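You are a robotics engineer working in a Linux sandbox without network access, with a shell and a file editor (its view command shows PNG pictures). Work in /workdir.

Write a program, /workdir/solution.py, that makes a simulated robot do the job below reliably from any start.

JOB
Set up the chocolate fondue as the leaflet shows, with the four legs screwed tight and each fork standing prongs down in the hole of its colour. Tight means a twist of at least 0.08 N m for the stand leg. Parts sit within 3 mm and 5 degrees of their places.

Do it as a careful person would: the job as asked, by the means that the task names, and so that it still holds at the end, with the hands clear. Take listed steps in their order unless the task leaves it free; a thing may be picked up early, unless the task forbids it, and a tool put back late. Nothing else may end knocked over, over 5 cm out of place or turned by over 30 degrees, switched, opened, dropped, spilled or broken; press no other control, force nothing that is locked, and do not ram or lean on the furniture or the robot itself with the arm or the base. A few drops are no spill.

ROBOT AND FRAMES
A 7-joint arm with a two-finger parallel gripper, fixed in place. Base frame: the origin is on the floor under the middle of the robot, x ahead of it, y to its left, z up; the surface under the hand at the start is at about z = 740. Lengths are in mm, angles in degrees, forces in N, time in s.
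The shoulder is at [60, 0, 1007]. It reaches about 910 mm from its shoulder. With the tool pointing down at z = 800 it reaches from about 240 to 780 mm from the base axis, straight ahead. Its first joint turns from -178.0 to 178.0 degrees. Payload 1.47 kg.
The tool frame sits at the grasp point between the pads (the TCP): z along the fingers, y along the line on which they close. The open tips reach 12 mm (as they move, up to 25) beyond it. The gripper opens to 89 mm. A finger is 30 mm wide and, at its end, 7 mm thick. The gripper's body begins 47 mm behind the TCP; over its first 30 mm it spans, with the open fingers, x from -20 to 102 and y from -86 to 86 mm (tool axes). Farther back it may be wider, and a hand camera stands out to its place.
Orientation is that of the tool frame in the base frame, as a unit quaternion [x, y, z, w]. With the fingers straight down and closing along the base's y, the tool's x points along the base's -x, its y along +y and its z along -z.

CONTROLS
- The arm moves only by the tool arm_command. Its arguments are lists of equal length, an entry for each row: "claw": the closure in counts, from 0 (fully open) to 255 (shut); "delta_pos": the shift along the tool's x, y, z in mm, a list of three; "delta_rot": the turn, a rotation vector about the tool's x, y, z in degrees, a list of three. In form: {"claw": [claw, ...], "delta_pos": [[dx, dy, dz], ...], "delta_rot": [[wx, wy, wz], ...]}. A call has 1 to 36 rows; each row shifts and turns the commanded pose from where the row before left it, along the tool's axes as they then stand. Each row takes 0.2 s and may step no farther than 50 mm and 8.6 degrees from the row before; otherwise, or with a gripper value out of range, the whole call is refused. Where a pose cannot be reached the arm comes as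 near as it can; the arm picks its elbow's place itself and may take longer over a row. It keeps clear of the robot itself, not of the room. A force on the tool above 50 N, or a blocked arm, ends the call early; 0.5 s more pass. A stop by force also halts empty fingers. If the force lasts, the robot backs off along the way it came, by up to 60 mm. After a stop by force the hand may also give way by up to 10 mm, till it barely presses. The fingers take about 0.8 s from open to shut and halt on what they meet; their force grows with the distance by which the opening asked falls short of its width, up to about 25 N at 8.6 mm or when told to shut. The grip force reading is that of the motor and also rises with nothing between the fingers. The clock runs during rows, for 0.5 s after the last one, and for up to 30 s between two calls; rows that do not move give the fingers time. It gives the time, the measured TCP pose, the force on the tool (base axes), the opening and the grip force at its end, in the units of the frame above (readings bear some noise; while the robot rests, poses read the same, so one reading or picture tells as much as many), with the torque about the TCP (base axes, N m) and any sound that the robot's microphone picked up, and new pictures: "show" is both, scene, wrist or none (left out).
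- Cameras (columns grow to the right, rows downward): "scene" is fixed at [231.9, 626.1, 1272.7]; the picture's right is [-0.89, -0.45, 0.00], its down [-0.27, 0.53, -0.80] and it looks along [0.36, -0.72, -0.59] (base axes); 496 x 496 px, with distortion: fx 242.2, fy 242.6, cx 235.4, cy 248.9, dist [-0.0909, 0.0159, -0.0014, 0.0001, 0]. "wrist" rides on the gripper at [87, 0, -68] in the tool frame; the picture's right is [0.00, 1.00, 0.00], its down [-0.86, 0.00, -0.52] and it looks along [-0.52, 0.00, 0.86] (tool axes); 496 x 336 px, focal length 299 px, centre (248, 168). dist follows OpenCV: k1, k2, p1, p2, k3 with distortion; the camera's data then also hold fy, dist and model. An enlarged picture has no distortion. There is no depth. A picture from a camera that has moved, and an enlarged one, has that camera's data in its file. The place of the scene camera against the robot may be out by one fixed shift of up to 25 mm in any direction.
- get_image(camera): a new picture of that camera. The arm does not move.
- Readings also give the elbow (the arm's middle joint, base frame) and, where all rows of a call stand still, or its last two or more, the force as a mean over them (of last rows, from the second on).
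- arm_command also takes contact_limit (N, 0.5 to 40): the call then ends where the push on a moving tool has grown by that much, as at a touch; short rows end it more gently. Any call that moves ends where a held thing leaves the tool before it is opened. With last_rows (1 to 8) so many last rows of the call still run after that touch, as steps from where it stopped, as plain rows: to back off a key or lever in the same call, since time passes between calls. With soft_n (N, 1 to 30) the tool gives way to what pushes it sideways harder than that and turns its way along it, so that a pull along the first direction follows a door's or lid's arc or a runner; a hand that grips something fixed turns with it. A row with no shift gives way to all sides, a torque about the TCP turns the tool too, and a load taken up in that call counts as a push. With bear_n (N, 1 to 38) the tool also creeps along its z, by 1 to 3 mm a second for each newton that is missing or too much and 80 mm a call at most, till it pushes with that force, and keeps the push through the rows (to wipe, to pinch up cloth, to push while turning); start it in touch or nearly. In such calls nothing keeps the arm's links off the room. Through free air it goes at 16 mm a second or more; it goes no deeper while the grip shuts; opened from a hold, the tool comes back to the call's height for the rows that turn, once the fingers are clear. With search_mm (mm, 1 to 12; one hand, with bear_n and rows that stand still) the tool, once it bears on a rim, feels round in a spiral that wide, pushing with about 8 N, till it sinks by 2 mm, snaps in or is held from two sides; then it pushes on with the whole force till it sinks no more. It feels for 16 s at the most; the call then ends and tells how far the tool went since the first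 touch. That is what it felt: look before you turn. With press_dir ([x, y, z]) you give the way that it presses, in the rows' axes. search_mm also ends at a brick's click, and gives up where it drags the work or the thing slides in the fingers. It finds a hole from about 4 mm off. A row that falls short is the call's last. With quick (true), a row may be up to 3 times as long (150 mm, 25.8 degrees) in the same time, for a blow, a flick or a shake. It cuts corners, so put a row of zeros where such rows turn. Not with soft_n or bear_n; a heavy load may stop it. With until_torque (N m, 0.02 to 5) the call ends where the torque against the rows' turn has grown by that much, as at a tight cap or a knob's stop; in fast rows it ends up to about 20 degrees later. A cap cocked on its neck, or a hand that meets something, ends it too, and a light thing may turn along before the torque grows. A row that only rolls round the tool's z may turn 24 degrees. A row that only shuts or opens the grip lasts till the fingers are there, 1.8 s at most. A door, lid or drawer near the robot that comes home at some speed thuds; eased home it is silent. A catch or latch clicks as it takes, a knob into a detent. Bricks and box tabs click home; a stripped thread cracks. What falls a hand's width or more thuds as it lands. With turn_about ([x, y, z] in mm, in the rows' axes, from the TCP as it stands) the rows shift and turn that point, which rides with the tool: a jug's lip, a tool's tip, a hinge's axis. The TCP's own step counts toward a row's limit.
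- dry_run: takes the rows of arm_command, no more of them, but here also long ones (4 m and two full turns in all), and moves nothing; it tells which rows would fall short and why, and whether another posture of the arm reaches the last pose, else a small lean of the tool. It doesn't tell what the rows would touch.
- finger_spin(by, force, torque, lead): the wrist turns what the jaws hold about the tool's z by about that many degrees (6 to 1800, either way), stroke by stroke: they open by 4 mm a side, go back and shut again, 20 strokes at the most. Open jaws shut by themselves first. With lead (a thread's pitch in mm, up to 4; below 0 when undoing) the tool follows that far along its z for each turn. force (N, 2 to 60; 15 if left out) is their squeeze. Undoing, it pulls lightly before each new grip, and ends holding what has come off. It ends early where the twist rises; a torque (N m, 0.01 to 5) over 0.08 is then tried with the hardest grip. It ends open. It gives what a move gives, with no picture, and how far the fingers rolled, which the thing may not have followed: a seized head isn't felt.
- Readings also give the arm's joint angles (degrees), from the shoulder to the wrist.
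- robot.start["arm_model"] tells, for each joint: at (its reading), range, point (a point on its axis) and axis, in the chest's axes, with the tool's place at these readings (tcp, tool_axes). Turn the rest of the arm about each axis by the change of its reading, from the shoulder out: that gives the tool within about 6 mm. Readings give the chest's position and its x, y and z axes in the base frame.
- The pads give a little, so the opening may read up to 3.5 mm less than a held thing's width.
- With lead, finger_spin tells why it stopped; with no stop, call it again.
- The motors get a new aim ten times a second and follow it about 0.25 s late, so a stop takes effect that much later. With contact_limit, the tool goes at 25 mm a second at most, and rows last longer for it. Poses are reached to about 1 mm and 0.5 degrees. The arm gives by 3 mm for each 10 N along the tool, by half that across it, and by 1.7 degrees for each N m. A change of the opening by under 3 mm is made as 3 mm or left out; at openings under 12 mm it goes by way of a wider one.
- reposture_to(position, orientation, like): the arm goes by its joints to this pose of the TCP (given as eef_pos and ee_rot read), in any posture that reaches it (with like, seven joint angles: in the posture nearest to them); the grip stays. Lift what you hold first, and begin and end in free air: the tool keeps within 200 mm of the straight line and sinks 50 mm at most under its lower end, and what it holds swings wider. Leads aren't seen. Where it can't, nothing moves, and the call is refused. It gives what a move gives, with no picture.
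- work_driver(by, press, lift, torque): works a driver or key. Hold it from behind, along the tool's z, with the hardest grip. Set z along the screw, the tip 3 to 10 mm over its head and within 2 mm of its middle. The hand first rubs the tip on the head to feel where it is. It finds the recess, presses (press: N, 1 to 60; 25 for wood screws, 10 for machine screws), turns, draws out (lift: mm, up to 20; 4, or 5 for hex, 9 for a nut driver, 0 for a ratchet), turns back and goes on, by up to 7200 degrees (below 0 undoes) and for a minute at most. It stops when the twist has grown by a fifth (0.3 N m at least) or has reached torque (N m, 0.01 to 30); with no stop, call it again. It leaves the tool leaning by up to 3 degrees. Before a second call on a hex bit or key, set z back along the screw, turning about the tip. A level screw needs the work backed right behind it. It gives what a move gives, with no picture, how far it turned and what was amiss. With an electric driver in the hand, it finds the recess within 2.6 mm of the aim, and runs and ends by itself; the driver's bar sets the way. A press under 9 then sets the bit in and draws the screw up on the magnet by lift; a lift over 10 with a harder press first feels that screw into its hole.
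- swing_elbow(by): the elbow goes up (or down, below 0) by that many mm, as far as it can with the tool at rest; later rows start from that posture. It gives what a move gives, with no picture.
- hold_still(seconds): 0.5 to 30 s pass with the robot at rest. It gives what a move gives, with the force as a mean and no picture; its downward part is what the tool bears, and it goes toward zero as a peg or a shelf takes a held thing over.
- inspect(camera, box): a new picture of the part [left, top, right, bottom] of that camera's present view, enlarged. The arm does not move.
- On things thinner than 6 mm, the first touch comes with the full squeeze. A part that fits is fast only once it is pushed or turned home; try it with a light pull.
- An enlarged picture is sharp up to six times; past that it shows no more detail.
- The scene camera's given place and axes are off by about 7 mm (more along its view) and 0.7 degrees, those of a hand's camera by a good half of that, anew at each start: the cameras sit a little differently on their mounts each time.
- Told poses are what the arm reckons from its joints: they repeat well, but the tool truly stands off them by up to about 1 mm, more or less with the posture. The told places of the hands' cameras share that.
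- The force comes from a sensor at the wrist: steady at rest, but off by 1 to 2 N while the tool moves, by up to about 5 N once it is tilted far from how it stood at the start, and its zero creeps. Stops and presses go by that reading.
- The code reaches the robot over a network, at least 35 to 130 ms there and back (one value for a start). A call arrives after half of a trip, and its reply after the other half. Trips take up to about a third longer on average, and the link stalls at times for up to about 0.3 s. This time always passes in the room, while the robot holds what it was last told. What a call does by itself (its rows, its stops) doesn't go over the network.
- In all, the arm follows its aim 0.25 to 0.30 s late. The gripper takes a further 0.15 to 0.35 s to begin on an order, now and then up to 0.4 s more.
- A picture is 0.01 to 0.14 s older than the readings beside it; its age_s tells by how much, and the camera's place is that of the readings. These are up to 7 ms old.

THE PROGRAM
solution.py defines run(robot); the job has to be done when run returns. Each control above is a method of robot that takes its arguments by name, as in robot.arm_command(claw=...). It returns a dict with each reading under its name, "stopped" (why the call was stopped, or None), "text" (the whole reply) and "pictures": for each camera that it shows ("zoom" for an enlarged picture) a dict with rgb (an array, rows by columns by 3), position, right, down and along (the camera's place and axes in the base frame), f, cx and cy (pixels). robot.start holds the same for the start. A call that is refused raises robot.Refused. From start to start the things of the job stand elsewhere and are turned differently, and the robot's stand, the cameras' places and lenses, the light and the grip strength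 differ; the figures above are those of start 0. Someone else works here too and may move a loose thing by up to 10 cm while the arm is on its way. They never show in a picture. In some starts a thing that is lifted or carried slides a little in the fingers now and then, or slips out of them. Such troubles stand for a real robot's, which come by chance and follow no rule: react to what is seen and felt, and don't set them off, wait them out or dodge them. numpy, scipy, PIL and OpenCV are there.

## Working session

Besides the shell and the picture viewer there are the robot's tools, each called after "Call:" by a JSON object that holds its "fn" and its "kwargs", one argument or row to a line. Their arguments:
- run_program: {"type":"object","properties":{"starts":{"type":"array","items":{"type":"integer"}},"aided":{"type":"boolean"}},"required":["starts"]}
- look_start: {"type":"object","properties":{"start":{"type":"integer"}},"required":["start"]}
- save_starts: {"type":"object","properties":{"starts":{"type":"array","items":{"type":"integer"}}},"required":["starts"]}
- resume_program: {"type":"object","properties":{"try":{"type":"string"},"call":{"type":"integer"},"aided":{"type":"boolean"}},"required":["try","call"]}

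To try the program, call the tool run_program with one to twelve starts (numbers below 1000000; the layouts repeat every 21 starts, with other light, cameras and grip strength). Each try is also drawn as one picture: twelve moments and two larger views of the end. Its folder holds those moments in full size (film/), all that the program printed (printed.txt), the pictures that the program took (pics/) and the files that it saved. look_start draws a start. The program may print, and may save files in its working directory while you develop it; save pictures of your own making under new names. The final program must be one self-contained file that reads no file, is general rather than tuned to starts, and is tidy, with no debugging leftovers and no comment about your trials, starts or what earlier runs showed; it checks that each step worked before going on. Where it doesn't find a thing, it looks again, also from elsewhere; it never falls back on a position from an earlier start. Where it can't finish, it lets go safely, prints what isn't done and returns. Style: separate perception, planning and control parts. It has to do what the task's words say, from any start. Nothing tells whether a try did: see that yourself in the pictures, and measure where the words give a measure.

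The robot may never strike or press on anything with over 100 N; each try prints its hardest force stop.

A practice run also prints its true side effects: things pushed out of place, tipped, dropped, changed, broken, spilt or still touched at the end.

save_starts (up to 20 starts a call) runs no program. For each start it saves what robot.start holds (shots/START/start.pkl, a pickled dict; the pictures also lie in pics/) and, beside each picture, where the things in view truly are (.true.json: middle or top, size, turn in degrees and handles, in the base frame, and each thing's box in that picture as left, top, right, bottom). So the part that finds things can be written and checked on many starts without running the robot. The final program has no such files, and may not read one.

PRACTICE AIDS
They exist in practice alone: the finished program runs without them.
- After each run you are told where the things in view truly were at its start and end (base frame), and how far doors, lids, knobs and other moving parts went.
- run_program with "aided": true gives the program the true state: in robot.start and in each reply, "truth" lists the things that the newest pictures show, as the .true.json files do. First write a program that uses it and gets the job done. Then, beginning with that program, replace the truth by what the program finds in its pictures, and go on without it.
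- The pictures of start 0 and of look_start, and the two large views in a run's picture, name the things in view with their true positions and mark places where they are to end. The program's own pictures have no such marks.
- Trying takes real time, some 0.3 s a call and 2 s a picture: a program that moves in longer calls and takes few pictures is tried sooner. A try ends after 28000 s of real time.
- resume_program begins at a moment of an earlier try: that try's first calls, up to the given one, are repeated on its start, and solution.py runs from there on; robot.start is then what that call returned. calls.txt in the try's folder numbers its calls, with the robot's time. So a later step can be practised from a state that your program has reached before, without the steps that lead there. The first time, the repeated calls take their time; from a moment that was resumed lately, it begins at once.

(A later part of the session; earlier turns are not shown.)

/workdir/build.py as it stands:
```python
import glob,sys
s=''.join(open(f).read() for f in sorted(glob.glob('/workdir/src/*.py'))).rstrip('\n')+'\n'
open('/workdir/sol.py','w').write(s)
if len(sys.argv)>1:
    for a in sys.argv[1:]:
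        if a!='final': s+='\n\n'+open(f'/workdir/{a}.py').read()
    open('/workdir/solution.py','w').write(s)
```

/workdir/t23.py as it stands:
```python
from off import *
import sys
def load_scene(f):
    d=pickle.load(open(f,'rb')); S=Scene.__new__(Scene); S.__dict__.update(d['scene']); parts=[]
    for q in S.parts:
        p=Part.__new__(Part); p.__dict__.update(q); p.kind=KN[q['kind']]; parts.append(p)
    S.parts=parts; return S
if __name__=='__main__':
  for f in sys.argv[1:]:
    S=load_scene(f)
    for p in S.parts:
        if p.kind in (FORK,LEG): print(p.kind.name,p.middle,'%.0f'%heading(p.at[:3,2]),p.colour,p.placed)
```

```bash
cd /workdir && cat src/38_seats.py src/40_arm.py src/45_eyes.py
```

```text
# ======================================================================================
# Planning: where the parts go
# ======================================================================================


@dataclass
class Seat:
    """The place of one part, in the board's frame."""

    name: str
    kind: Kind
    at: np.ndarray
    depth: float            # how far above the seat the part may first touch something
    drop: float = 0.0       # how far above the seat it is let go
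    spins: tuple = tuple(ANY_SPIN)
    on: Kind = None         # a part on which it is to be centred
    hole: int = None
    play: float = 2.5       # how much higher than that it may bear
    probes: tuple = ((0, 0), (0, 0))    # tries: shifted across the pads, and turned

    @property
    def rise(self):
        """How far above the place of letting go the part is brought."""
        return self.depth - self.drop + 14

    def place(self, scene):
        at = scene.board @ self.at
        bases = [part for part in scene.parts if part.kind is self.on and part.placed]
        return shift(*(bases[0].at - at)[:2, 3]) @ at if bases else at

    def targets(self, scene):
        return spun(shift(z=self.drop) @ self.place(scene), self.spins)


def side(y):
    return "left" if y > 0 else "right"


def corner(x, y):
    return ("back " if x > 0 else "front ") + side(y)


RING_HEIGHT = BOARD_TOP + LEG_SHOULDER
POT_HEIGHT = RING_HEIGHT - 1
SEATS = (
    [Seat(f"{corner(x, y)} leg", LEG, shift(x, y, BOARD_TOP), STUD_TOP - BOARD_TOP, 6.0, play=1.0) for x, y in STUDS]
    + [Seat("tea light holder", HOLDER, shift(z=16), 6.0),
       Seat("tea light", TEA_LIGHT, shift(z=22.7), 9.0, on=HOLDER),
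       Seat("ring", RING, shift(z=RING_HEIGHT), 9.5, spins=(0, 90, 180, 270),
            probes=tuple((0, yaw) for yaw in (0, 1.5, -1.5, 3, -3))),
       Seat("pot", POT, shift(z=POT_HEIGHT), 15.0, spins=(180,)),
       Seat("lid", LID, shift(z=POT_HEIGHT + 54.5), 7.0, on=POT)]
    + [Seat(f"{corner(x, y)} dish", DISH, shift(x, y, 16), 6.0) for x, y in DISH_SEATS]
    + [Seat(f"{('inner', 'middle', 'outer')[i % 3]} {side(HOLES[i][1])} fork", FORK, shift(*HOLES[i], 24), 60.0, hole=i,
            play=5.0, probes=((0, 0), (-4, 0), (4, 0)))
       for i in (0, 3, 4, 5, 1, 2)])
TABLE_RISE = 15.0


def sits(kind, at, place):
    """Whether a part at this pose is in its place."""
    turned = kind is POT and abs(wrap(heading(at[:3, 0]) - heading(place[:3, 0]))) > 4
    return (distance(at, place) < 2.6 and abs(at[2, 3] - place[2, 3]) < 3.0 and not turned
            and angle_between(at[:3, 2], Z) < (6 if kind is FORK else 3))


def at_rest(kind, at):
    """The pose in which a part comes to rest when it is let go on the table at this one."""
    if upright(at):
        return shift(*at[:2, 3]) @ turn(Z, heading(at[:3, 0])) @ STANDING
    return shift(*at[:2, 3]) @ turn(Z, heading(at[:3, 2])) @ kind.rests[kind is FORK].pose


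def standing_places(scene, part):
    return [at for place in resting_places(scene, part, STANDING)[:3] for at in spun(place, ANY_SPIN[::2])]


def lying_places(scene, part):
    rest = part.kind.rests[part.kind is FORK].pose
    return [at for place in resting_places(scene, part, rest, (180, 130, 230))[:6] for at in spun(place, (0, 15, -15))]


def easy_places(scene, part):
    """Poses on the table from which the part is easy to take."""
    stands, lies = part.kind is not FORK, part.kind in (LEG, FORK)
    return (standing_places(scene, part) if stands else []) + (lying_places(scene, part) if lies else [])


def plan_move(scene, part, seat):
    """The next transfer that brings the part nearer to its seat, and whether it ends there.

    A leg that lies is first stood up, to be taken along its axis. A part that can be taken only
    awkwardly, or not so that it goes into its seat, is first put down within easy reach.
    """
    planner, grasps = Planner(scene, part), grasps_for(part)
    ends = part.kind is not LEG or upright(part.at)
    if ends:
        onward = ([grasp for grasp in grasps if part.kind is not LEG or grasp.cost == 0], seat.targets(scene), seat.rise)
    else:
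        onward = (grasps, standing_places(scene, part), TABLE_RISE)
    plan = planner.transfer(*onward, limit=130 + 100 * part.moves)
    if plan:
        return plan, ends
    places = easy_places(scene, part)
    plan = (planner.transfer(grasps, places, TABLE_RISE, limit=240)
            or planner.transfer(grasps + odd_grasps(part), places, TABLE_RISE))
    if plan:
        return plan, False
    plan = planner.transfer(*onward)
    if plan:
        return plan, ends
    raise Trouble(f"the {part.kind.name} can't be reached")


# ======================================================================================
# Control: the arm and the gripper
# ======================================================================================


def claw_for(opening):
    return int(round(255 * (1 - min(opening / FULL_OPENING, 1))))


class Arm:
    """The robot, moved by poses of its tool."""

    def __init__(self, robot):
        self.robot, self.claw = robot, 0
        self.note(robot.start)

    def note(self, reply):
        self.tool = pose(Rotation.from_quat(reply["ee_rot"]).as_matrix(), reply["eef_pos"])
        self.joints, self.force = np.array(reply["joint angles"]), np.array(reply["wrist_force"])
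        self.opening, self.stopped, self.steady = reply["gripper_width"], reply.get("stopped"), False
        return reply

    def rows(self, poses, **options):
        """Sends the tool through these poses, one to a row; False if it was stopped on the way."""
        for first in range(0, len(poses), 36):
            part = poses[first:first + 36]
            part = steps(self.tool, part[0], 45, 8) + part[1:] if len(part) < 30 else part
            moves = [inverse(a) @ b for a, b in zip([self.tool] + part, part)]
            self.note(self.robot.arm_command(
                claw=[self.claw] * len(part), delta_pos=[m[:3, 3].tolist() for m in moves],
                delta_rot=[rotation_vector(m).tolist() for m in moves], **options))
            if self.stopped:
                return False
        return True

    def follow(self, poses):
        if not self.rows(poses):
            raise Trouble(f"the arm was stopped: {self.stopped}")

    def line(self, goal):
        self.follow(steps(self.tool, goal, 12, 6))

    def align(self, goal):
        """Goes to a pose nearby, and takes out what the arm falls short by."""
        for _ in range(4):
            miss = inverse(self.tool) @ goal
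            if np.linalg.norm(miss[:3, 3]) < 0.45 and np.linalg.norm(rotation_vector(miss)) < 0.3:
                return
            self.follow(steps(self.tool, goal, 12, 6) + [goal])
        if np.linalg.norm(self.tool[:3, 3] - goal[:3, 3]) > 3:
            raise Trouble("the arm does not reach its aim")

    def feel(self, goal, pace, force):
        """Goes toward a pose by `pace` mm a row till it meets this force; whether it did."""
        return not self.rows(steps(self.tool, goal, pace, 2), contact_limit=force)

    def grip(self, opening):
        """Drives the fingers to this opening; 0 grips as hard as they can."""
        if claw_for(opening) != self.claw:
            self.claw = claw_for(opening)
            self.rows([self.tool])

    def rest(self):
        if not self.steady:
            self.note(self.robot.hold_still(seconds=0.5))
            self.steady = True

    def settle_in(self, force, width):
        """Bears straight down with this force, and feels round this far for a way in."""
        self.rows([self.tool] * 3, bear_n=force, search_mm=width, press_dir=(-self.tool[2, :3]).tolist())

    def spin(self, angle, lead, torque):
        """Screws what is between the fingers down, and ends with them open."""
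        reply = self.note(self.robot.finger_spin(by=angle, lead=lead, torque=torque))
        self.claw = claw_for(self.opening)
        return reply

    def reposture(self, target, like):
        try:
            self.note(self.robot.reposture_to(position=target[:3, 3].tolist(), like=like.tolist(),
                                              orientation=Rotation.from_matrix(target[:3, :3]).as_quat().tolist()))
        except self.robot.Refused:
            return False
        if self.stopped:
            raise Trouble(f"the arm was stopped: {self.stopped}")
        return True


class Pilot:
    """Takes the empty hand from place to place without touching anything."""

    HOME = shift(430, 0, ALOFT) @ DOWN

    def __init__(self, arm):
        self.arm = arm

    def go(self, goal, points, posture=None):
        """Goes to the goal, to end in about this posture or else in an easy one."""
        arm, hand = self.arm, hand_boxes(self.arm.opening)
        wanted = easiest_posture(goal) if posture is None else posture
        if wanted is None:
            raise Trouble("a pose is out of reach")
        route = find_route(arm.tool, arm.joints, goal, points, hand)
        if route is None or (strain(route[1]) > strain(wanted) + 25 if posture is None
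                             else np.abs(route[1] - wanted).max() > 20):
            back = find_escape(goal, wanted, points, hand)
            if back:
                self.rise(points)
                self.take_posture(back[0][-1], back[1])
                route = find_route(arm.tool, arm.joints, goal, points, hand)
                if route is None or np.abs(route[1] - wanted).max() > 20:
                    route = back[0][::-1], wanted
        if route is None or track(arm.joints, route[0]) is None:
            raise Trouble("there is no clear way")
        arm.follow(route[0])

    def rise(self, points):
        """Goes up into free air."""
        arm = self.arm
        way = find_escape(arm.tool, arm.joints, points, hand_boxes(arm.opening))
        arm.follow(way[0] if way else steps(arm.tool, shift(z=max(ALOFT - arm.tool[2, 3], 0)) @ arm.tool, 15, 6))

    def take_posture(self, tool, joints):
        if not self.arm.reposture(tool, joints):
            self.arm.reposture(self.HOME, easiest_posture(self.HOME))
            if not self.arm.reposture(tool, joints):
                raise Trouble("the arm can't change its posture")


# ======================================================================================
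# Control: looking
# ======================================================================================


class Eyes:
    """Points the hand camera at things, and keeps the scene up to date with what it sees."""

    HIGH = 400.0        # the range of views from which the hand clears everything on the table

    def __init__(self, robot, arm, pilot):
        self.robot, self.arm, self.pilot = robot, arm, pilot
        self.mount, self.scene = None, None
        self.lens = self.take(robot.start["pictures"]["wrist"])

    def take(self, picture):
        return View(picture, self.mount, self.arm.tool, self.arm.opening)

    def view(self):
        self.arm.rest()
        return self.take(self.robot.get_image(camera="wrist")["pictures"]["wrist"])

    def zoom(self, points, margin=12.0):
        """An enlarged view of these points and this many mm round them."""
        self.arm.rest()
        points = apply(self.lens.tool @ inverse(self.arm.tool), points)
        size, uv = np.array(self.lens.rgb.shape[1::-1]), self.lens.project(points)
        margin = margin * self.lens.f / max(np.median(self.lens.depth(points)), 50)
        low, high = np.clip([uv.min(0) - margin, uv.max(0) + margin], 0, size)
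        half = size / 2 * max(((high - low) / size).max(), 1 / 6)
        centre = np.clip((low + high) / 2, half, size - half)
        box = np.r_[centre - half, centre + half].round().astype(int).tolist()
        return self.take(self.robot.inspect(camera="wrist", box=box)["pictures"]["zoom"])

    def obstacles(self):
        return self.scene.obstacles() if self.scene else np.zeros((0, 3))

    def go(self, tool):
        self.pilot.go(tool, self.obstacles())

    def go_above(self, point, range_, yaw=None, least_slant=0):
        self.go(overhead(point, range_, self.obstacles(), yaw, least_slant))

    def view_from_above(self, point, yaw=None):
        self.go_above(point, self.HIGH, yaw)
        return self.view()

    def seek_board(self):
        for radius, bearing in itertools.product((570, 430), (0, 30, -30, 60, -60, 90, -90)):
            board = find_board(self.view_from_above(radius * direction(bearing) + [SHOULDER[0], 0, TABLE]))
            if board is not None:
                return board
        raise Trouble("the board was not found")

    def sweep(self, board, shift_by=(0, 0)):
        """Views that cover the table round the board."""
        spots = [(40, y) for y in (-370, -125, 125, 370)] + [(-190, y) for y in (370, 125, -125, -370)]
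        return [self.view_from_above(apply(board, [x + shift_by[0], y + shift_by[1], 0])) for x, y in spots]

    def start(self):
        """Finds the board, calibrates the camera on it and surveys the table."""
        self.arm.grip(FULL_OPENING)
        board, wide, enlarged = self.seek_board(), [], []
        for yaw in (0, 80, -80):
            wide.append(self.view_from_above(board[:3, 3], heading(board[:3, 0]) + yaw))
            for holes in (HOLES[:3], HOLES[3:]) if yaw else ():
                enlarged.append(self.zoom(apply(board, np.c_[holes, [BLOCK_TOP] * 3]), 22))
        views = self.sweep(board)
        self.mount, board = calibrate(wide + views[1:3], board)
        for view in wide + enlarged + views:
            view.mount(self.mount)
        self.scene = Scene(board)
        for fixture in FIXTURES:
            self.scene.add_boxes(find_fixture(views, fixture, board), fixture.boxes)
        for yaw in (90, 0, -90):
            self.go(board @ shift(z=160) @ turn(Z, yaw) @ DOWN)
            enlarged.append(self.zoom(apply(board, np.c_[STUDS, [STUD_TOP] * 4]), 10))
        self.mount, self.scene.board = sharpen_calibration(enlarged, self.mount, board)
        for view in wide + enlarged + views + [self.lens]:
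            view.mount(self.mount)
        self.scene.hole_colours = hole_colours(enlarged[:4], self.scene.board)
        self.take_stock(views)

    def take_stock(self, views):
        """Adds the parts that these views show and that are not known yet."""
        scene = self.scene
        for kind in KINDS:
            if scene.lacks(kind):
                for sureness, part in find_parts(views, kind, scene)[:scene.lacks(kind) + 4]:
                    if (scene.lacks(kind) and scene.has_room_for(part)
                            and (sureness > kind.sure or self.confirm(part) and scene.has_room_for(part))):
                        scene.add(part)

    def close_up(self, kind, at, margin):
        return self.zoom(apply(at, kind.surface[::9]), margin)

    def measure(self, part, limit):
        """The pose of a part that rests within limit of where it is thought to be; None if it is not there."""
        kind = part.kind
        views = [self.close_up(kind, part.at, limit + 8)]
        at, match = pinpoint(views, kind, part.at, limit)
        if kind is LEG and not upright(at):
            reversed_ = pinpoint(views, kind, around(at, [0], [0], [180], 37 * Z)[0], 6)
            at, match = max((at, match), reversed_, key=lambda pair: pair[1])
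        return at if match > 0.3 else None

    def locate(self, part, limit):
        """Corrects the part's pose by what is seen from here; False if it is not there."""
        at = self.measure(part, limit)
        if at is not None:
            part.at = at
        return at is not None

    def confirm(self, part):
        """Whether a closer look shows the part; its pose is corrected by it."""
        self.go_above(part.middle, self.HIGH - 40, least_slant=24 * (part.kind is LEG and upright(part.at)))
        return self.locate(part, 6)

    def review(self, part):
        """Makes sure that the loose parts between this one and the board are still where they were."""
        scene = self.scene
        view = self.view_from_above(0.8 * part.middle + 0.2 * scene.board[:3, 3])
        doubtful = [other for other in scene.parts if not other.placed and showing([view], other.kind.outline, other.at, 0.9)
                    and likeness([view], other.kind, settle([view], other.kind, other.at, 3)) < other.kind.sure
                    and self.measure(other, 5) is None]
        gone = [other for other in doubtful if not self.confirm(other)]
        for other in gone:
            scene.parts.remove(other)
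        for other in gone:
            self.search(other.kind, other.middle)
        if part in gone:
            raise Trouble(f"the {part.kind.name} was moved")

    def search(self, kind, near=None):
        """Looks for a part of this kind that is not accounted for: round this point, then all over the table."""
        scene, lacking = self.scene, self.scene.lacks(kind)
        self.arm.grip(FULL_OPENING)
        if lacking and near is not None:
            self.take_stock([self.view_from_above(np.r_[near[:2], TABLE], yaw) for yaw in (None, bearing_of(near) + 90)])
        for offset in ((0, 0), (60, 70), (-50, -70)):
            if scene.lacks(kind) == lacking > 0:
                self.take_stock(self.sweep(scene.board, offset))

    def find_sockets(self, ring):
        """Looks under the ring's rim to see how it is turned."""
        views = []
        for tool in low_views(self.scene, ring)[:5]:
            self.go(tool)
            views.append(self.close_up(RING, ring.at, 5))
            if likeness(views[-1:], RING, settle(views[-1:], RING, ring.at, 6)) < 0.2:
                raise Missing(ring)
            at, sureness = ring_turn(views, pinpoint(views, RING, ring.at, 4)[0])
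            if len(views) > 1 and sureness > 0.3:
                ring.at, ring.keyed = at, True
                return
        raise Trouble("the ring's sockets don't show")

    def follow_board(self, held=None):
        """Corrects the board's pose by a view from here; False if it is not there."""
        view = self.view()
        for part in self.scene.parts:
            if part.placed or part is held:
                view.hide(part.points[::3])
        board = track_board(view, self.scene.board)
        if board is not None:
            self.scene.move_board(board)
        return board is not None

    def check_board(self):
        """Looks at the board from above, and finds it anew if it was moved."""
        self.go_above(self.scene.board[:3, 3], self.HIGH - 30)
        if not self.follow_board():
            board = self.seek_board()
            self.scene.move_board(fit([self.view()], BOARD_OUTLINE, board, [3, 3, 0, 0, 0, 1], reaches=(4, 3, 2)))
            self.go_above(self.scene.board[:3, 3], self.HIGH - 30)
            self.follow_board()

    def check_seat(self, part, place):
        """Whether a part that was just let go sits at this place on the board, seen from here and from above."""
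        scene, kind = self.scene, part.kind
        local = inverse(scene.board) @ place
        views = [self.close_up(kind, place, 15)]
        self.check_board()
        place = scene.board @ local
        views.append(self.close_up(kind, place, 15))
        at, sureness = on_seat(views, kind, place)
        if sureness < 0.2:
            raise Missing(part)
        part.at = at
        return sits(kind, at, place)
```

```bash
cd /workdir && cat src/50_hands.py src/60_job.py dev.py e6.py e5.py off.py lg.sh tr.sh sv.py t30.py ed.py
```

```text
# ======================================================================================
# Control: taking parts and putting them down
# ======================================================================================


class Hands:
    """Takes a part, carries it and puts it down."""

    TOUCH = 4.0         # the force, in N, that counts as a touch

    def __init__(self, arm, pilot, eyes):
        self.arm, self.pilot, self.eyes = arm, pilot, eyes
        self.part, self.grasp, self.origin = None, None, None

    @property
    def scene(self):
        return self.eyes.scene

    @property
    def held_at(self):
        return self.arm.tool @ inverse(self.grasp.hold)

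    def note_hold(self, at):
        self.part.at, self.grasp = at, replace(self.grasp, hold=inverse(at) @ self.arm.tool)

    def approach(self, part, plan):
        """Goes to where the plan's grasp begins and measures the part; whether the plan still fits."""
        planned = part.at
        self.arm.grip(plan.grasp.opening)
        self.pilot.go(backed(plan.grasp.entry(part.at), APPROACH), self.scene.obstacles(), plan.posture)
        if not self.eyes.locate(part, 6):
            raise Missing(part)
        return np.linalg.norm(apply(part.at, part.kind.box) - apply(planned, part.kind.box), axis=1).max() < 5

    def take(self, part, grasp):
        """Closes the fingers on a part that has been approached, and measures how they hold it."""
        arm, tool = self.arm, grasp.entry(part.at)
        arm.align(backed(tool, 40))
        if arm.feel(tool, 3, self.TOUCH + 1):
            raise Trouble(f"the fingers met something on their way to the {part.kind.name}")
        arm.align(tool)
        arm.grip(0)
        self.part, self.grasp, self.origin = part, grasp, part.at
        self.check_grip()
        view = self.eyes.close_up(part.kind, self.held_at, 12)
        gripped = shift(z=part.at[2, 3] - self.held_at[2, 3]) @ self.held_at if grasp.skew[1, 2] else part.at
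        self.note_hold(as_gripped(view, part.kind, gripped))

    def holds(self):
        return self.part is not None and -4.5 < self.arm.opening - self.grasp.width < 3

    def check_grip(self):
        if not self.holds():
            raise Trouble(f"the {self.part.kind.name} is not in the grip")

    def gauge(self):
        """Looks whether the held part has slid in the fingers."""
        view = self.eyes.close_up(self.part.kind, self.held_at, 18)
        self.check_grip()
        self.note_hold(in_hand(view, self.part.kind, self.held_at))

    def bring(self, targets, rise, planned=None):
        """Carries the held part to `rise` above the planned target or else the best other, and returns that one."""
        arm, planner = self.arm, Planner(self.scene, self.part)

        def choices():
            if planned is not None:
                yield planned
            options = sorted(planner.placings(self.grasp, arm.tool, targets, rise), key=lambda option: option[0])
            yield from (target for _, target in options[:20])

        for target in choices():
            carried = planner.carry(self.grasp, arm.tool, arm.joints, target, rise)
            if carried:
                arm.follow(carried[0])
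                self.check_grip()
                return target
        raise Trouble(f"the {self.part.kind.name} can't be put down as it is held")

    def lower(self, target, free):
        """Lowers the held part, which is free down to this far above the target, till it bears; returns its height."""
        arm, tool = self.arm, target @ self.grasp.hold
        arm.align(shift(z=max(arm.tool[2, 3] - tool[2, 3], free)) @ tool)
        if not arm.feel(shift(z=free) @ tool, 2.0, self.TOUCH):
            arm.align(shift(z=free) @ tool)
            arm.feel(shift(z=-4) @ tool, 1.0 if free < 30 else 2.0, self.TOUCH)
        self.check_grip()
        return self.held_at[2, 3] - target[2, 3]

    def let_go(self):
        arm = self.arm
        arm.grip(self.grasp.width + RELEASE)
        self.part = self.grasp = None
        arm.line(backed(arm.tool, APPROACH))

    def put_down(self, planned=None):
        """Puts the held part on the table: as planned, or else within easy reach or where it was."""
        part = self.part
        target = self.bring(easy_places(self.scene, part) + [self.origin], TABLE_RISE, planned)
        self.gauge()
        self.lower(target, 5)
        part.at = at_rest(part.kind, self.held_at)
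        self.let_go()

    def insert(self, seat, planned):
        """Lowers the held part into its seat, and returns the pose that it is to have there."""
        scene, arm = self.scene, self.arm
        target = self.bring(seat.targets(scene), seat.rise, planned)
        turned = inverse(seat.place(scene)) @ target
        for along, yaw in seat.probes:
            self.gauge()
            if seat.kind is not FORK and not self.eyes.follow_board(self.part):
                raise Trouble("the board is not where it was")
            offset = along * unit(np.cross(arm.tool[:3, 1], Z))
            target = seat.place(scene) @ turned
            height = self.lower(shift(*offset) @ target @ turn(Z, yaw), seat.rise - 10)
            if height > seat.play:
                arm.settle_in(5, 4)
                self.check_grip()
                height = self.held_at[2, 3] - target[2, 3]
            if height < seat.play:
                return shift(z=-seat.drop) @ target
            arm.line(shift(z=seat.rise - height) @ arm.tool)
        raise Trouble(f"the {seat.name} does not go in")

    def screw_down(self, place):
        """Screws the held leg, which stands on its stud, down till it is tight."""
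        arm = self.arm
        arm.spin(360, 1.0, 0.16)
        for _ in range(5):
            arm.align(shift(*(place - arm.tool)[:2, 3]) @ frame(-Z, arm.tool[:3, 0], arm.tool[:3, 3]))
            arm.spin(1800, 1.0, 0.16)
            if arm.stopped:
                return
        raise Trouble("the leg does not get tight")


# ======================================================================================
# The job
# ======================================================================================


class Job:
    """Fills the seats in the leaflet's order, and recovers from what goes wrong."""

    ATTEMPTS = 6
    NEEDS = {TEA_LIGHT: [HOLDER], RING: [LEG, TEA_LIGHT], POT: [RING], LID: [POT]}

    def __init__(self, robot):
        self.arm = Arm(robot)
        self.pilot = Pilot(self.arm)
        self.eyes = Eyes(robot, self.arm, self.pilot)
        self.hands = Hands(self.arm, self.pilot, self.eyes)
        self.left = {seat.name: "not begun" for seat in SEATS}

    @property
    def scene(self):
        return self.eyes.scene

    def run(self):
        self.eyes.start()
        for seat in SEATS:
            if not any(other.name in self.left for other in SEATS if other.kind in self.NEEDS.get(seat.kind, [])):
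                self.fill(seat)
        self.pilot.rise(self.scene.obstacles())

    def fill(self, seat):
        for _ in range(self.ATTEMPTS):
            try:
                self.install(self.choose(seat), seat)
                del self.left[seat.name]
                return
            except Trouble as trouble:
                self.left[seat.name] = str(trouble)
                self.recover(trouble)

    def choose(self, seat):
        """The loose part that is to go into this seat."""
        for _ in range(2):
            parts = self.scene.loose(seat.kind)
            if seat.kind is FORK:
                parts = [fork for fork in [fork_for(seat.hole, parts, self.scene.hole_colours)] if fork]
            if parts:
                return min(parts, key=lambda part: (not upright(part.at), np.linalg.norm(part.middle - SHOULDER)))
            self.eyes.search(seat.kind)
        raise Trouble(f"no {seat.kind.name} was found")

    def install(self, part, seat):
        """Moves the part, by way of the table if need be, into its seat."""
        hands = self.hands
        self.eyes.review(part)
        for _ in range(8):
            if part.kind is RING and not part.keyed:
                self.eyes.find_sockets(part)
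            plan, ends = plan_move(self.scene, part, seat)
            if hands.approach(part, plan):
                hands.take(part, plan.grasp)
                if ends:
                    return self.seat(part, seat, plan.target)
                hands.put_down(plan.target)
                part.moves += part.kind is not LEG or not upright(part.at)
                if not self.eyes.confirm(part):
                    raise Missing(part)
        raise Trouble(f"the {part.kind.name} can't be taken so that it goes in")

    def seat(self, part, seat, target):
        """Puts the held part into its seat, lets go and checks that it sits there."""
        place = self.hands.insert(seat, target)
        if part.kind is LEG:
            self.hands.screw_down(place)
        part.at, part.placed = place, True
        self.hands.let_go()
        if not self.eyes.check_seat(part, place):
            part.placed = False
            raise Trouble(f"the {seat.name} does not sit right")

    def recover(self, trouble):
        """Frees the hand, and looks for a part that went missing."""
        arm, hands = self.arm, self.hands
        part = trouble.part if isinstance(trouble, Missing) else hands.part
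        try:
            if hands.holds():
                hands.put_down(hands.origin if part.kind is FORK else None)
                part.moves += 1
                return
            near = None if part is None else hands.held_at[:3, 3] if hands.part else part.middle
            if hands.part:
                hands.let_go()
            if part is not None:
                self.scene.parts.remove(part)
                self.pilot.rise(self.scene.obstacles())
                self.eyes.search(part.kind, near)
        except Trouble:
            if hands.holds():
                raise
import pickle, time, os, traceback
np.set_printoptions(precision=1, suppress=True, linewidth=200)
LOG = open('log.txt', 'a')
class Spy:
    def __init__(s, robot):
        s.r = robot; s.start = robot.start; s.Refused = robot.Refused; s.n = 0; s.last = robot.start; s.truth = {}
    def __getattr__(s, name):
        def call(**k):
            s.n += 1
            try: rep = getattr(s.r, name)(**k)
            except s.Refused as e:
                log('REFUSED', name, str(e)[:200]); raise
            if 'eef_pos' in rep: s.last = rep
            if 'truth' in rep: s.truth = rep['truth']
            st = rep.get('stopped')
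            if name not in ('arm_command', 'get_image', 'inspect', 'hold_still', 'reposture_to') or (st and 'by as much' not in st) or 'bear_n' in k or 'sound' in rep['text']:
                log('   >', name, {a: b for a, b in k.items() if a not in ('claw', 'delta_pos', 'delta_rot', 'press_dir', 'like', 'orientation', 'position')}, '|', brief(rep))
            return rep
        return call
def brief(rep):
    skip = ('wrist_force', 'joints allow', 'clock', 'eef_pos', 'ee_rot', 'joint angles', 'elbow', 'chest', 'grasp_force')
    return ' ; '.join(l for l in rep['text'].split('\n') if l and not l.startswith(skip))[:520]
SPY = None
def log(*a):
    print('%4d %6.1f' % (SPY.n + BASE[0], SPY.last['clock']), *a, file=LOG, flush=True)
def six(t): return np.r_[t[:3, 3], rotation_vector(t)]
NV = [0]
def keep(view, tag, items=()):
    NV[0] += 1; f = 'v%03d_%s' % (NV[0], tag); st = dict(view.__dict__); st['fields'] = {}
    st['rgb'] = view.rgb.astype(np.uint8); del st['tone']; st['clear'] = view.clear > .5
    pickle.dump(dict(view=st, items=[(n, t) for n, t in items], truth=SPY.truth), open(f + '.pkl', 'wb'))
    return f[:4]
LASTV = [None]
def true_near(p, r=25):
    c = [t for t in SPY.truth if np.linalg.norm(np.array(t['centre'][:2]) - p[:2]) < r and 'board' not in t['name']] if SPY.truth else []
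    return ' '.join('T[%s %s y%s t%s]' % (t['name'][-6:], np.array(t['centre']) - p, t.get('yaw'), t.get('tilt')) for t in c)
KN = {k.name: k for k in KINDS}
BASE = [0]
def save_state(job, name):
    eyes = job.eyes; arm = eyes.arm; arm.rows([arm.tool], show='wrist'); S = eyes.scene
    pickle.dump(dict(mount=eyes.mount, claw=arm.claw, left=job.left, scene={**S.__dict__, 'parts': [{**p.__dict__, 'kind': p.kind.name} for p in S.parts]}), open('s%d.state' % (SPY.n + BASE[0]), 'wb'))
    log('STATE', name)
def load_state(job, run, call):
    eyes = job.eyes; d = pickle.load(open('/workdir/runs/%s/s%d.state' % (run, call), 'rb')); S = Scene.__new__(Scene); S.__dict__.update(d['scene']); parts = []
    for q in S.parts:
        p = Part.__new__(Part); p.__dict__.update(q); p.kind = KN[q['kind']]; parts.append(p)
    S.parts = parts; eyes.scene = S; eyes.mount = d['mount']; eyes.lens.mount(d['mount']); eyes.arm.claw = d['claw']; BASE[0] = call; job.left = d['left']
def desc(pl):
    g = pl.grasp; z = g.hold[:3, 2]; t = pl.target @ g.hold
    return 'c%d w%d h%d ln%d sk%d cam%+d tilt%d' % (pl.cost, g.width, apply(g.hold, 25 * Z)[2], round(-np.degrees(np.arcsin(z[2]))), rotation_vector(g.skew)[0], np.sign(g.hold[2, 0]), angle_between(t[:3, 2], -Z))
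def hook(cls, name, after=None, before=None):
    f = getattr(cls, name) if cls else globals()[name]
    def g(*a, **k):
        if before: before(*a, **k)
        r = f(*a, **k)
        if after: after(r, *a, **k)
        return r
    if cls: setattr(cls, name, g)
    else: globals()[name] = g
def yawd(a, b): i = 2 - 2 * upright(b); return wrap(heading(a[:3, i]) - heading(b[:3, i]))
hook(Eyes, 'take', lambda r, s, p: LASTV.__setitem__(0, r))
def _m(r, s, part, limit):
    at = part.at if r is None else r; v = LASTV[0]
    log('measure', part.kind.name, 'NO' if r is None else 'ok', '%.2f' % score([v], part.kind.outline, at, .6), apply(at, part.kind.middle), 'moved', (at - part.at)[:3, 3], '%.1f' % yawd(at, part.at), keep(v, 'loc', [(part.kind.name, at)]))
hook(Eyes, 'measure', _m)
hook(Eyes, 'view_from_above', lambda r, s, *a: log('above', r.eye, keep(r, 'above', [(p.kind.name, p.at) for p in s.scene.parts])) if s.scene else None)
hook(Eyes, 'start', lambda r, s: log('board', six(s.scene.board), 'mount', six(s.mount), [(k.name, s.scene.lacks(k)) for k in KINDS if s.scene.lacks(k)]))
hook(Eyes, 'search', lambda r, s, kind, near=None: log('SEARCHED', kind.name, near, 'lacks', s.scene.lacks(kind)))
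hook(Arm, 'reposture', lambda r, s, t, like: log('reposture', r, t[:3, 3], (s.joints - like).round()))
hook(None, 'plan_move', lambda r, sc, part, seat: log('plan', part.kind.name, desc(r[0]), 'END' if r[1] else 'table', r[0].posture.round(), 'cpu %d' % time.process_time()))
def _rel(v, a, b): return '%s %s' % (v.tool[:3, :3].T @ (apply(a, apply(inverse(b) @ v.tool, 15 * Z)) - apply(v.tool, 15 * Z)), v.tool[:3, :3].T @ rotation_vector(a @ inverse(b)))
hook(None, 'as_gripped', lambda r, v, k, at: log('gripped w%.1f' % v.opening, _rel(v, r, at), '%.2f' % score([v], k.outline, r, .8, least=.3), keep(v, 'grip', [(k.name, r)])))
hook(None, 'in_hand', lambda r, v, k, at: log('in_hand w%.1f' % v.opening, _rel(v, r, at), '%.2f %.2f' % (score([v], k.outline, at, .8, least=.3), score([v], k.outline, r, .8, least=.3)), keep(v, 'held', [(k.name, at), (k.name, r)]), true_near(apply(r, k.middle))))
hook(None, 'track_board', lambda r, v, b: log('track', 'LOST' if r is None else '%s %.2f s%.2f n%d' % ((r - b)[:2, 3], yawd(r, b), score([v], BOARD_SIGNS, r, 1.0, least=0), BOARD_SIGNS.in_picture(r, v)[3].sum()), keep(v, 'board', [('board', b if r is None else r)])))
hook(None, 'ring_turn', lambda r, vs, at: log('ring_turn %.1f %.2f' % (wrap(heading(r[0][:3, 0]), 90), r[1]), keep(vs[-1], 'ring', [('ring', r[0])]), true_near(at[:3, 3])))
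hook(None, 'on_seat', lambda r, vs, k, at: log('on_seat', k.name, (r[0] - at)[:3, 3], rotation_vector(r[0] @ inverse(at)), '%.2f' % r[1], [keep(v, 'seat', [(k.name, r[0])]) for v in vs], true_near(apply(at, k.middle), 8)))
hook(Hands, 'lower', lambda r, s, *a: log('lowered %.1f' % r, 'touch' if s.arm.stopped else 'FREE', s.arm.joints.round()))
_z = [0]
def _b(s, *a): _z[0] = s.tool
hook(Arm, 'settle_in', lambda r, s, *a: log('settled', (s.tool - _z[0])[:3, 3]), _b)
hook(Arm, 'spin', lambda r, s, *a: log('spun', (s.tool - _z[0])[:3, 3], s.joints.round()), _b)
def _tr(job, t):
    log('TROUBLE', t, '|', [f.name for f in traceback.extract_tb(t.__traceback__) if f.name != 'g'], job.arm.tool[:3, 3], 'w%.1f' % job.arm.opening)
    if not isinstance(t, Missing): keep(job.eyes.view(), 'trouble', [(p.kind.name, p.at) for p in job.scene.parts]); SPY.get_image(camera='scene')
hook(Job, 'recover', before=_tr)
hook(Job, 'fill', before=lambda j, seat: save_state(j, '==== ' + seat.name))
def setup(robot):
    global SPY
    SPY = Spy(robot); return Job(SPY)
def number(): return int(os.getcwd().split('start')[-1].split('_')[0])
def guarded(job, f):
    try: f()
    except Exception: log('CRASH', traceback.format_exc()[-900:])
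    log('END', {k: v for k, v in job.left.items() if v != 'not begun'}, len(job.left), 'cpu %d' % time.process_time())
def run(robot):
    job = setup(robot)
    job.ATTEMPTS = 3
    guarded(job, job.run)
def run(robot):
    job = setup(robot); load_state(job, '015_start2', 149); h, arm, S = job.hands, job.arm, job.scene
    def go():
        seat = [s for s in SEATS if s.name == 'middle right fork'][0]; part = job.choose(seat)
        job.eyes.review(part); plan, _ = plan_move(S, part, seat); h.approach(part, plan); h.take(part, plan.grasp)
        target = h.bring([], seat.rise, plan.target); h.gauge(); save_state(job, 'over'); pickle.dump((h.grasp.hold, target), open('hold.pkl', 'wb'))
        def wrench():
            r = arm.note(SPY.hold_still(seconds=0.5)); R = arm.tool[:3, :3].T
            return np.r_[R @ r['mean force'], 10 * R @ np.array(r['ft_torque'])]
        def start(al, ac, f):
            y = unit(arm.tool[:3, 1] * [1, 1, 0]); z = unit(arm.tool[:3, 2] * [1, 1, 0]); t = shift(*(al * z + ac * y)) @ target @ h.grasp.hold
            arm.line(shift(z=64 + t[2, 3] - arm.tool[2, 3]) @ arm.tool); arm.align(shift(z=64) @ t); w0 = wrench()
            hit = arm.feel(shift(z=48) @ t, 1.0, f); d = (h.held_at - target)[:3, 3]
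            log('PROBE', al, ac, hit, np.array([d @ z, d @ y, d[2]]), 'w', wrench() - w0); return hit, w0
        for al, ac in [(0, 0), (1.5, 0), (3.5, 0), (-1.5, 0), (1.5, 1.5), (1.5, -1.5), (1.5, 2.7), (1.5, -2.7), (8, 0)]:
            hit, w0 = start(al, ac, 3)
            for k in range(2 * hit):
                arm.rows([shift(z=-1.0) @ arm.tool] + [shift(z=-1.0) @ arm.tool]); log('   press', '%.1f' % (h.held_at - target)[2, 3], wrench() - w0)
        arm.line(shift(z=8) @ arm.tool); h.gauge()
        for al, ac in [(-1.5, 0), (1.5, 2.2), (4.5, -1.5), (7, 0)]:
            hit, w0 = start(al, ac, 3); arm.settle_in(5, 3); log('   height %.1f' % (h.held_at - target)[2, 3], wrench() - w0)
            arm.line(shift(z=70 - (h.held_at - target)[2, 3]) @ arm.tool); h.gauge()
    guarded(job, go)
import pickle,glob,time,os
from sol import *
np.set_printoptions(precision=2,suppress=True,linewidth=170)
DS=[f'runs/008_start{i}' for i in range(10)]+[f'runs/009_start{i}' for i in range(10,20)]
def loadv(f,mount=None):
    p=pickle.load(open(f,'rb')); return View(p,mount,pose(p['tool'][1],p['tool'][0]),p['width'])
def truth(d): return pickle.load(open(d+'/truth.pkl','rb'))
def draw(view,items,gamma=0.7,sc=1):
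    im=(255*(view.rgb/255)**gamma).astype(np.uint8)[:,:,::-1].copy()
    im[view.clear<.5]=(im[view.clear<.5]*[1,0.8,0.8]+[25,0,0]).clip(0,255)
    if sc!=1: im=cv2.resize(im,None,fx=sc,fy=sc,interpolation=cv2.INTER_CUBIC)
    for o,t in items:
        uv,n,s,seen=o.in_picture(t,view)
        for p in uv[seen]: cv2.circle(im,tuple(int(round(((x+.5)*sc-.5)*8)) for x in p),7,(0,255,0),-1,shift=3)
    return im
def tile(ims,cols,f='v/a.png'):
    h=max(i.shape[0] for i in ims);w=max(i.shape[1] for i in ims)
    M=np.zeros((-(-len(ims)//cols)*h,cols*w,3),np.uint8)
    for k,i in enumerate(ims): M[k//cols*h:k//cols*h+i.shape[0],k%cols*w:k%cols*w+i.shape[1]]=i
    cv2.imwrite(f,M)
def rims(V,c,rr,zz,n=6,thr=0.35):
    out=[]
    H=np.zeros((len(rr),len(zz)))
    for i,r in enumerate(rr):
        o=Outline().rim(0,r,48); P=c@shift(z=zz); tot=0;cnt=0
        for v in V:
            uv,nr,sc,seen=o.in_picture(P,v)
            g=np.sqrt(np.mean((sample(v.tone,uv+nr)-sample(v.tone,uv-nr))**2,-1)); tot=tot+(np.sqrt(g)*seen).sum(-1); cnt=cnt+seen.sum(-1)
        H[i]=tot/np.maximum(cnt,1)
    pk=np.argwhere((H>=cv2.dilate(H,np.ones((7,7)))))
    pk=sorted(map(tuple,pk),key=lambda p:-H[p])[:n]
    return [(round(float(rr[i]),2),round(float(zz[j]),2),round(float(H[i,j]),2)) for i,j in pk]
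KN={k.name:k for k in KINDS}
def kv(f):
    p=pickle.load(open(f,'rb')); v=View.__new__(View); v.__dict__.update(p['view']); v.rgb=v.rgb.astype(np.float32); v.tone=np.log(v.rgb+10); v.clear=v.clear.astype(np.float32); v.items=p['items']; v.truth=p['truth']; return v
def outline_of(n): return BOARD_MARKS if n=='board' else KN[n].outline
#!/bin/bash
for d in "$@"; do echo "== $d"; sed -n '/board \[/,$p' runs/$d/log.txt | grep -v "${X:-reposture True\|above\|measure.* ok}" | sed 's/  */ /g; s/\[ /[/g' | cut -c1-${W:-260}; done
#!/bin/bash
for d in "$@"; do echo "== $d"; grep -A${A:-0} --no-group-separator "TROUBLE\|CRASH\|END {\|REFUSED\|board \[\|Error" runs/$d/log.txt | sed "s/  */ /g; s/\[ /[/g; s/'//g; s/fill, //; s/install, //" | cut -c1-${W:-170}; done
from off import *
import sys
cols,sc=int(sys.argv[1]),float(sys.argv[2]); ims=[]
for f in sys.argv[3:]:
    v=kv(f); im=draw(v,[] if os.environ.get('RAW') else [(outline_of(n),t) for n,t in v.items],sc=sc); cv2.putText(im,os.path.basename(f)[1:-4],(2,12),0,.45,(0,255,255)); ims.append(im)
tile(ims,cols)
# replay the calibration of a run
from t26 import *
def mkview(f,m,opening=88.9):
    v=View(pic(f),m,np.eye(4),opening); v.tool=v.told@inverse(CAMERA_IN_TOOL); v.mount(m); v.n=int(os.path.basename(f)[:3]); return v
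def start_views(d):
    Zs=sorted(glob.glob(d+'/pics/*_zoom.png'))[:7]; zs=[int(os.path.basename(f)[:3]) for f in Zs]
    W=[mkview(f,None) for f in sorted(glob.glob(d+'/pics/*_wrist.png')) if int(os.path.basename(f)[:3])<zs[4]]
    sweep=W[-8:]; wide=W[-11:-8]; seek=W[-12]
    return seek,wide,sweep,[mkview(f,None) for f in Zs]
if __name__=='__main__':
  for d in sys.argv[1:]:
    seek,wide,sweep,en=start_views('runs/'+d); b=find_board(seek); six=lambda t:np.r_[t[:3,3],rotation_vector(t)]
    m,b=calibrate(wide+sweep[1:3],b); print(d,'rough',six(m),six(b))
    for v in wide+sweep+en: v.mount(m)
    print('  ',[round(float(score([v],BOARD_MARKS,b,1.0,least=0)),2) for v in en])
    m,b=sharpen_calibration(en,m,b); print('  fine',six(m),six(b))
    for v in wide+sweep+en: v.mount(m)
    print('  ',[round(float(score([v],BOARD_MARKS,b,.5,least=0)),2) for v in en],[round(float(score([v],BOARD_SIGNS,b,1,least=0)),2) for v in wide],flush=True)
    if len(sys.argv)==2: tile([draw(v,[(BOARD_MARKS,b)]) for v in en+wide[:2]],3)
def sub(f,a,b):
    f=f if '/' in f else 'src/'+f
    s=open(f).read(); assert s.count(a)==1,(f,s.count(a),a); open(f,'w').write(s.replace(a,b))
def between(f,a,z,b):
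    f=f if '/' in f else 'src/'+f
    s=open(f).read(); i=s.index(a); j=s.index(z,i+1) if z else len(s); open(f,'w').write(s[:i]+b+s[j:])
```

```bash
cd /workdir && cat t26.py | head -20; ls runs | tr '\n' ' '; nproc; cat par.sh; python3 build.py dev e6 >/dev/null; for s in 105 106 107 110 111 117 121 122; do python3 t30.py 018_start$s x 2>/dev/null | cut -c1-200 & done; wait
```

```text
# replay the survey of a run from its pictures
from t23 import *
import json
from PIL import Image
def pic(f):
    j=json.load(open(f[:-3]+'json')); j['rgb']=np.array(Image.open(f)); return j
def run_views(d):
    st=sorted(glob.glob(d+'/s*.state'),key=lambda f:int(os.path.basename(f)[1:-6]))[0]; m=pickle.load(open(st,'rb'))['mount']; S=load_scene(st)
    P=sorted(glob.glob(d+'/pics/*_wrist.png')); zs=[int(os.path.basename(f)[:3]) for f in sorted(glob.glob(d+'/pics/*_zoom.png'))]
    P=[f for f in P if zs[3]<int(os.path.basename(f)[:3])<zs[4]]; V=[]
    for f in P:
        v=View(pic(f),m,np.eye(4),88.9); v.tool=v.camera@inverse(CAMERA_IN_TOOL); v.mount(m); V.append(v)
    return V,S
if __name__=='__main__':
  for d in sys.argv[1:]:
    V,S0=run_views('runs/'+d); B=S0.board; S=Scene(B); t0=time.time()
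    for f in FIXTURES: S.add_boxes(find_fixture(V,f,B),f.boxes)
    line=''
    for k in [KN[n] for n in os.environ["K"].split(",")] if "K" in os.environ else KINDS:
        r=find_parts(V,k,S)[:k.count+3]; line+=' %s:'%k.name[-3:]+','.join('%d%s'%(100*s,'t'*int(k is FORK and p.middle[2]<755)+'u'*int(k is LEG and upright(p.at))) for s,p in r)
002_start1 003_start0 004_start0 006_start15 007_start0 008_start0 008_start1 008_start2 008_start3 008_start4 008_start5 008_start6 008_start7 008_start8 008_start9 009_start10 009_start11 009_start12 009_start13 009_start14 009_start15 009_start16 009_start17 009_start18 009_start19 010_start0 011_start0 012_start0 013_start1 013_start10 013_start2 013_start4 014_start0 014_start1 014_start10 014_start2 014_start3 014_start4 014_start5 014_start6 015_start1 015_start10 015_start2 016_start2 017_start0 017_start2 017_start3 018_start105 018_start106 018_start107 018_start110 018_start111 018_start117 018_start121 018_start122 2
#!/bin/bash
export OMP_NUM_THREADS=1 OPENBLAS_NUM_THREADS=1
python3 ksim.py 0 2 4 6 8 10 12 14 16 18 > /tmp/a.txt 2>&1 & python3 ksim.py 1 3 5 7 9 11 13 15 17 19 > /tmp/b.txt 2>&1; wait; cat /tmp/a.txt /tmp/b.txt | sort -n
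018_start122 rough [ 0.67 -0.06  2.38  0.11 -0.14 -0.06] [651.69 -26.83 740.33   0.     0.    -0.39]
   [0.75, 0.81, 0.78, 0.8, 0.57, 0.44, 0.31]
  fine [ 1.42 -0.01  2.31  0.12 -0.25 -0.4 ] [651.69 -26.83 739.52   0.     0.    -0.07]
   [0.85, 0.83, 0.86, 0.83, 0.64, 0.46, 0.42] [0.59, 0.6, 0.59]
018_start105 rough [-2.56 -3.22  3.89 -0.09  0.02  0.11] [634.21 -19.98 740.31   0.     0.     0.09]
   [0.78, 0.85, 0.77, 0.86, 0.33, 0.47, 0.43]
  fine [-2.19 -2.93  2.46 -0.06 -0.04  0.48] [634.35 -19.98 741.12   0.     0.    -0.27]
   [0.84, 0.89, 0.86, 0.88, 0.47, 0.51, 0.51] [0.57, 0.57, 0.57]
018_start111 rough [ 4.87  4.74 -3.53 -0.12 -0.29 -0.01] [463.17 435.01 739.6    0.     0.    45.03]
   [0.78, 0.84, 0.79, 0.85, 0.47, 0.48, 0.47]
  fine [ 5.09  4.07 -3.48 -0.22 -0.32  0.23] [463.15 435.03 738.86   0.     0.    44.78]
   [0.87, 0.88, 0.87, 0.88, 0.48, 0.5, 0.55] [0.56, 0.57, 0.57]
018_start106 rough [ 4.45 -7.16  3.7  -0.24 -0.93 -0.03] [538.66 347.59 741.62   0.     0.    45.22]
   [0.68, 0.34, 0.61, 0.21, 0.35, 0.31, 0.24]
  fine [ 3.79 -8.38  8.9  -0.48 -0.74 -0.14] [538.5  346.94 738.63   0.     0.    45.15]
   [0.8, 0.34, 0.58, 0.27, 0.4, 0.39, 0.16] [0.39, 0.43, 0.4]
018_start117 rough [ 4.1  -4.04  5.92  0.29 -0.73  0.61] [633.54 -19.38 740.49   0.     0.    -0.18]
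   [0.42, 0.36, 0.44, 0.73, 0.26, 0.44, 0.39]
  fine [-1.77 -4.24  8.94  0.43  0.26  0.72] [633.03 -18.88 739.25   0.     0.    -0.39]
   [0.32, 0.37, 0.85, 0.89, 0.33, 0.47, 0.29] [0.44, 0.35, 0.55]
018_start110 rough [-1.97 -0.02 -2.27  0.19  0.07 -0.32] [416.31 506.94 741.13   0.     0.    43.79]
   [0.77, 0.8, 0.76, 0.75, 0.42, 0.41, 0.4]
  fine [-2.62 -0.72 -1.96  0.08  0.16 -0.52] [416.44 506.99 739.37   0.     0.    43.96]
   [0.85, 0.83, 0.86, 0.83, 0.51, 0.55, 0.45] [0.54, 0.58, 0.58]
018_start121 rough [-1.11  2.01 -0.95 -0.15 -0.05  0.32] [522.45 386.65 739.78   0.     0.    46.31]
   [0.78, 0.82, 0.78, 0.83, 0.45, 0.47, 0.4]
  fine [-1.6   2.06 -1.71 -0.15  0.03  0.51] [522.53 386.73 739.57   0.     0.    46.11]
   [0.87, 0.88, 0.88, 0.87, 0.54, 0.51, 0.47] [0.59, 0.59, 0.6]
018_start107 rough [-1.93 -1.48  4.29  0.41  0.45 -0.12] [653.95  32.38 740.62   0.     0.    -0.56]
   [0.72, 0.38, 0.76, 0.54, 0.41, 0.42, 0.33]
  fine [ 0.75 -1.98  7.27  0.37 -0.01  0.19] [654.19  31.79 739.68   0.     0.    -0.79]
   [0.87, 0.86, 0.86, 0.82, 0.54, 0.51, 0.51] [0.56, 0.55, 0.55]
```

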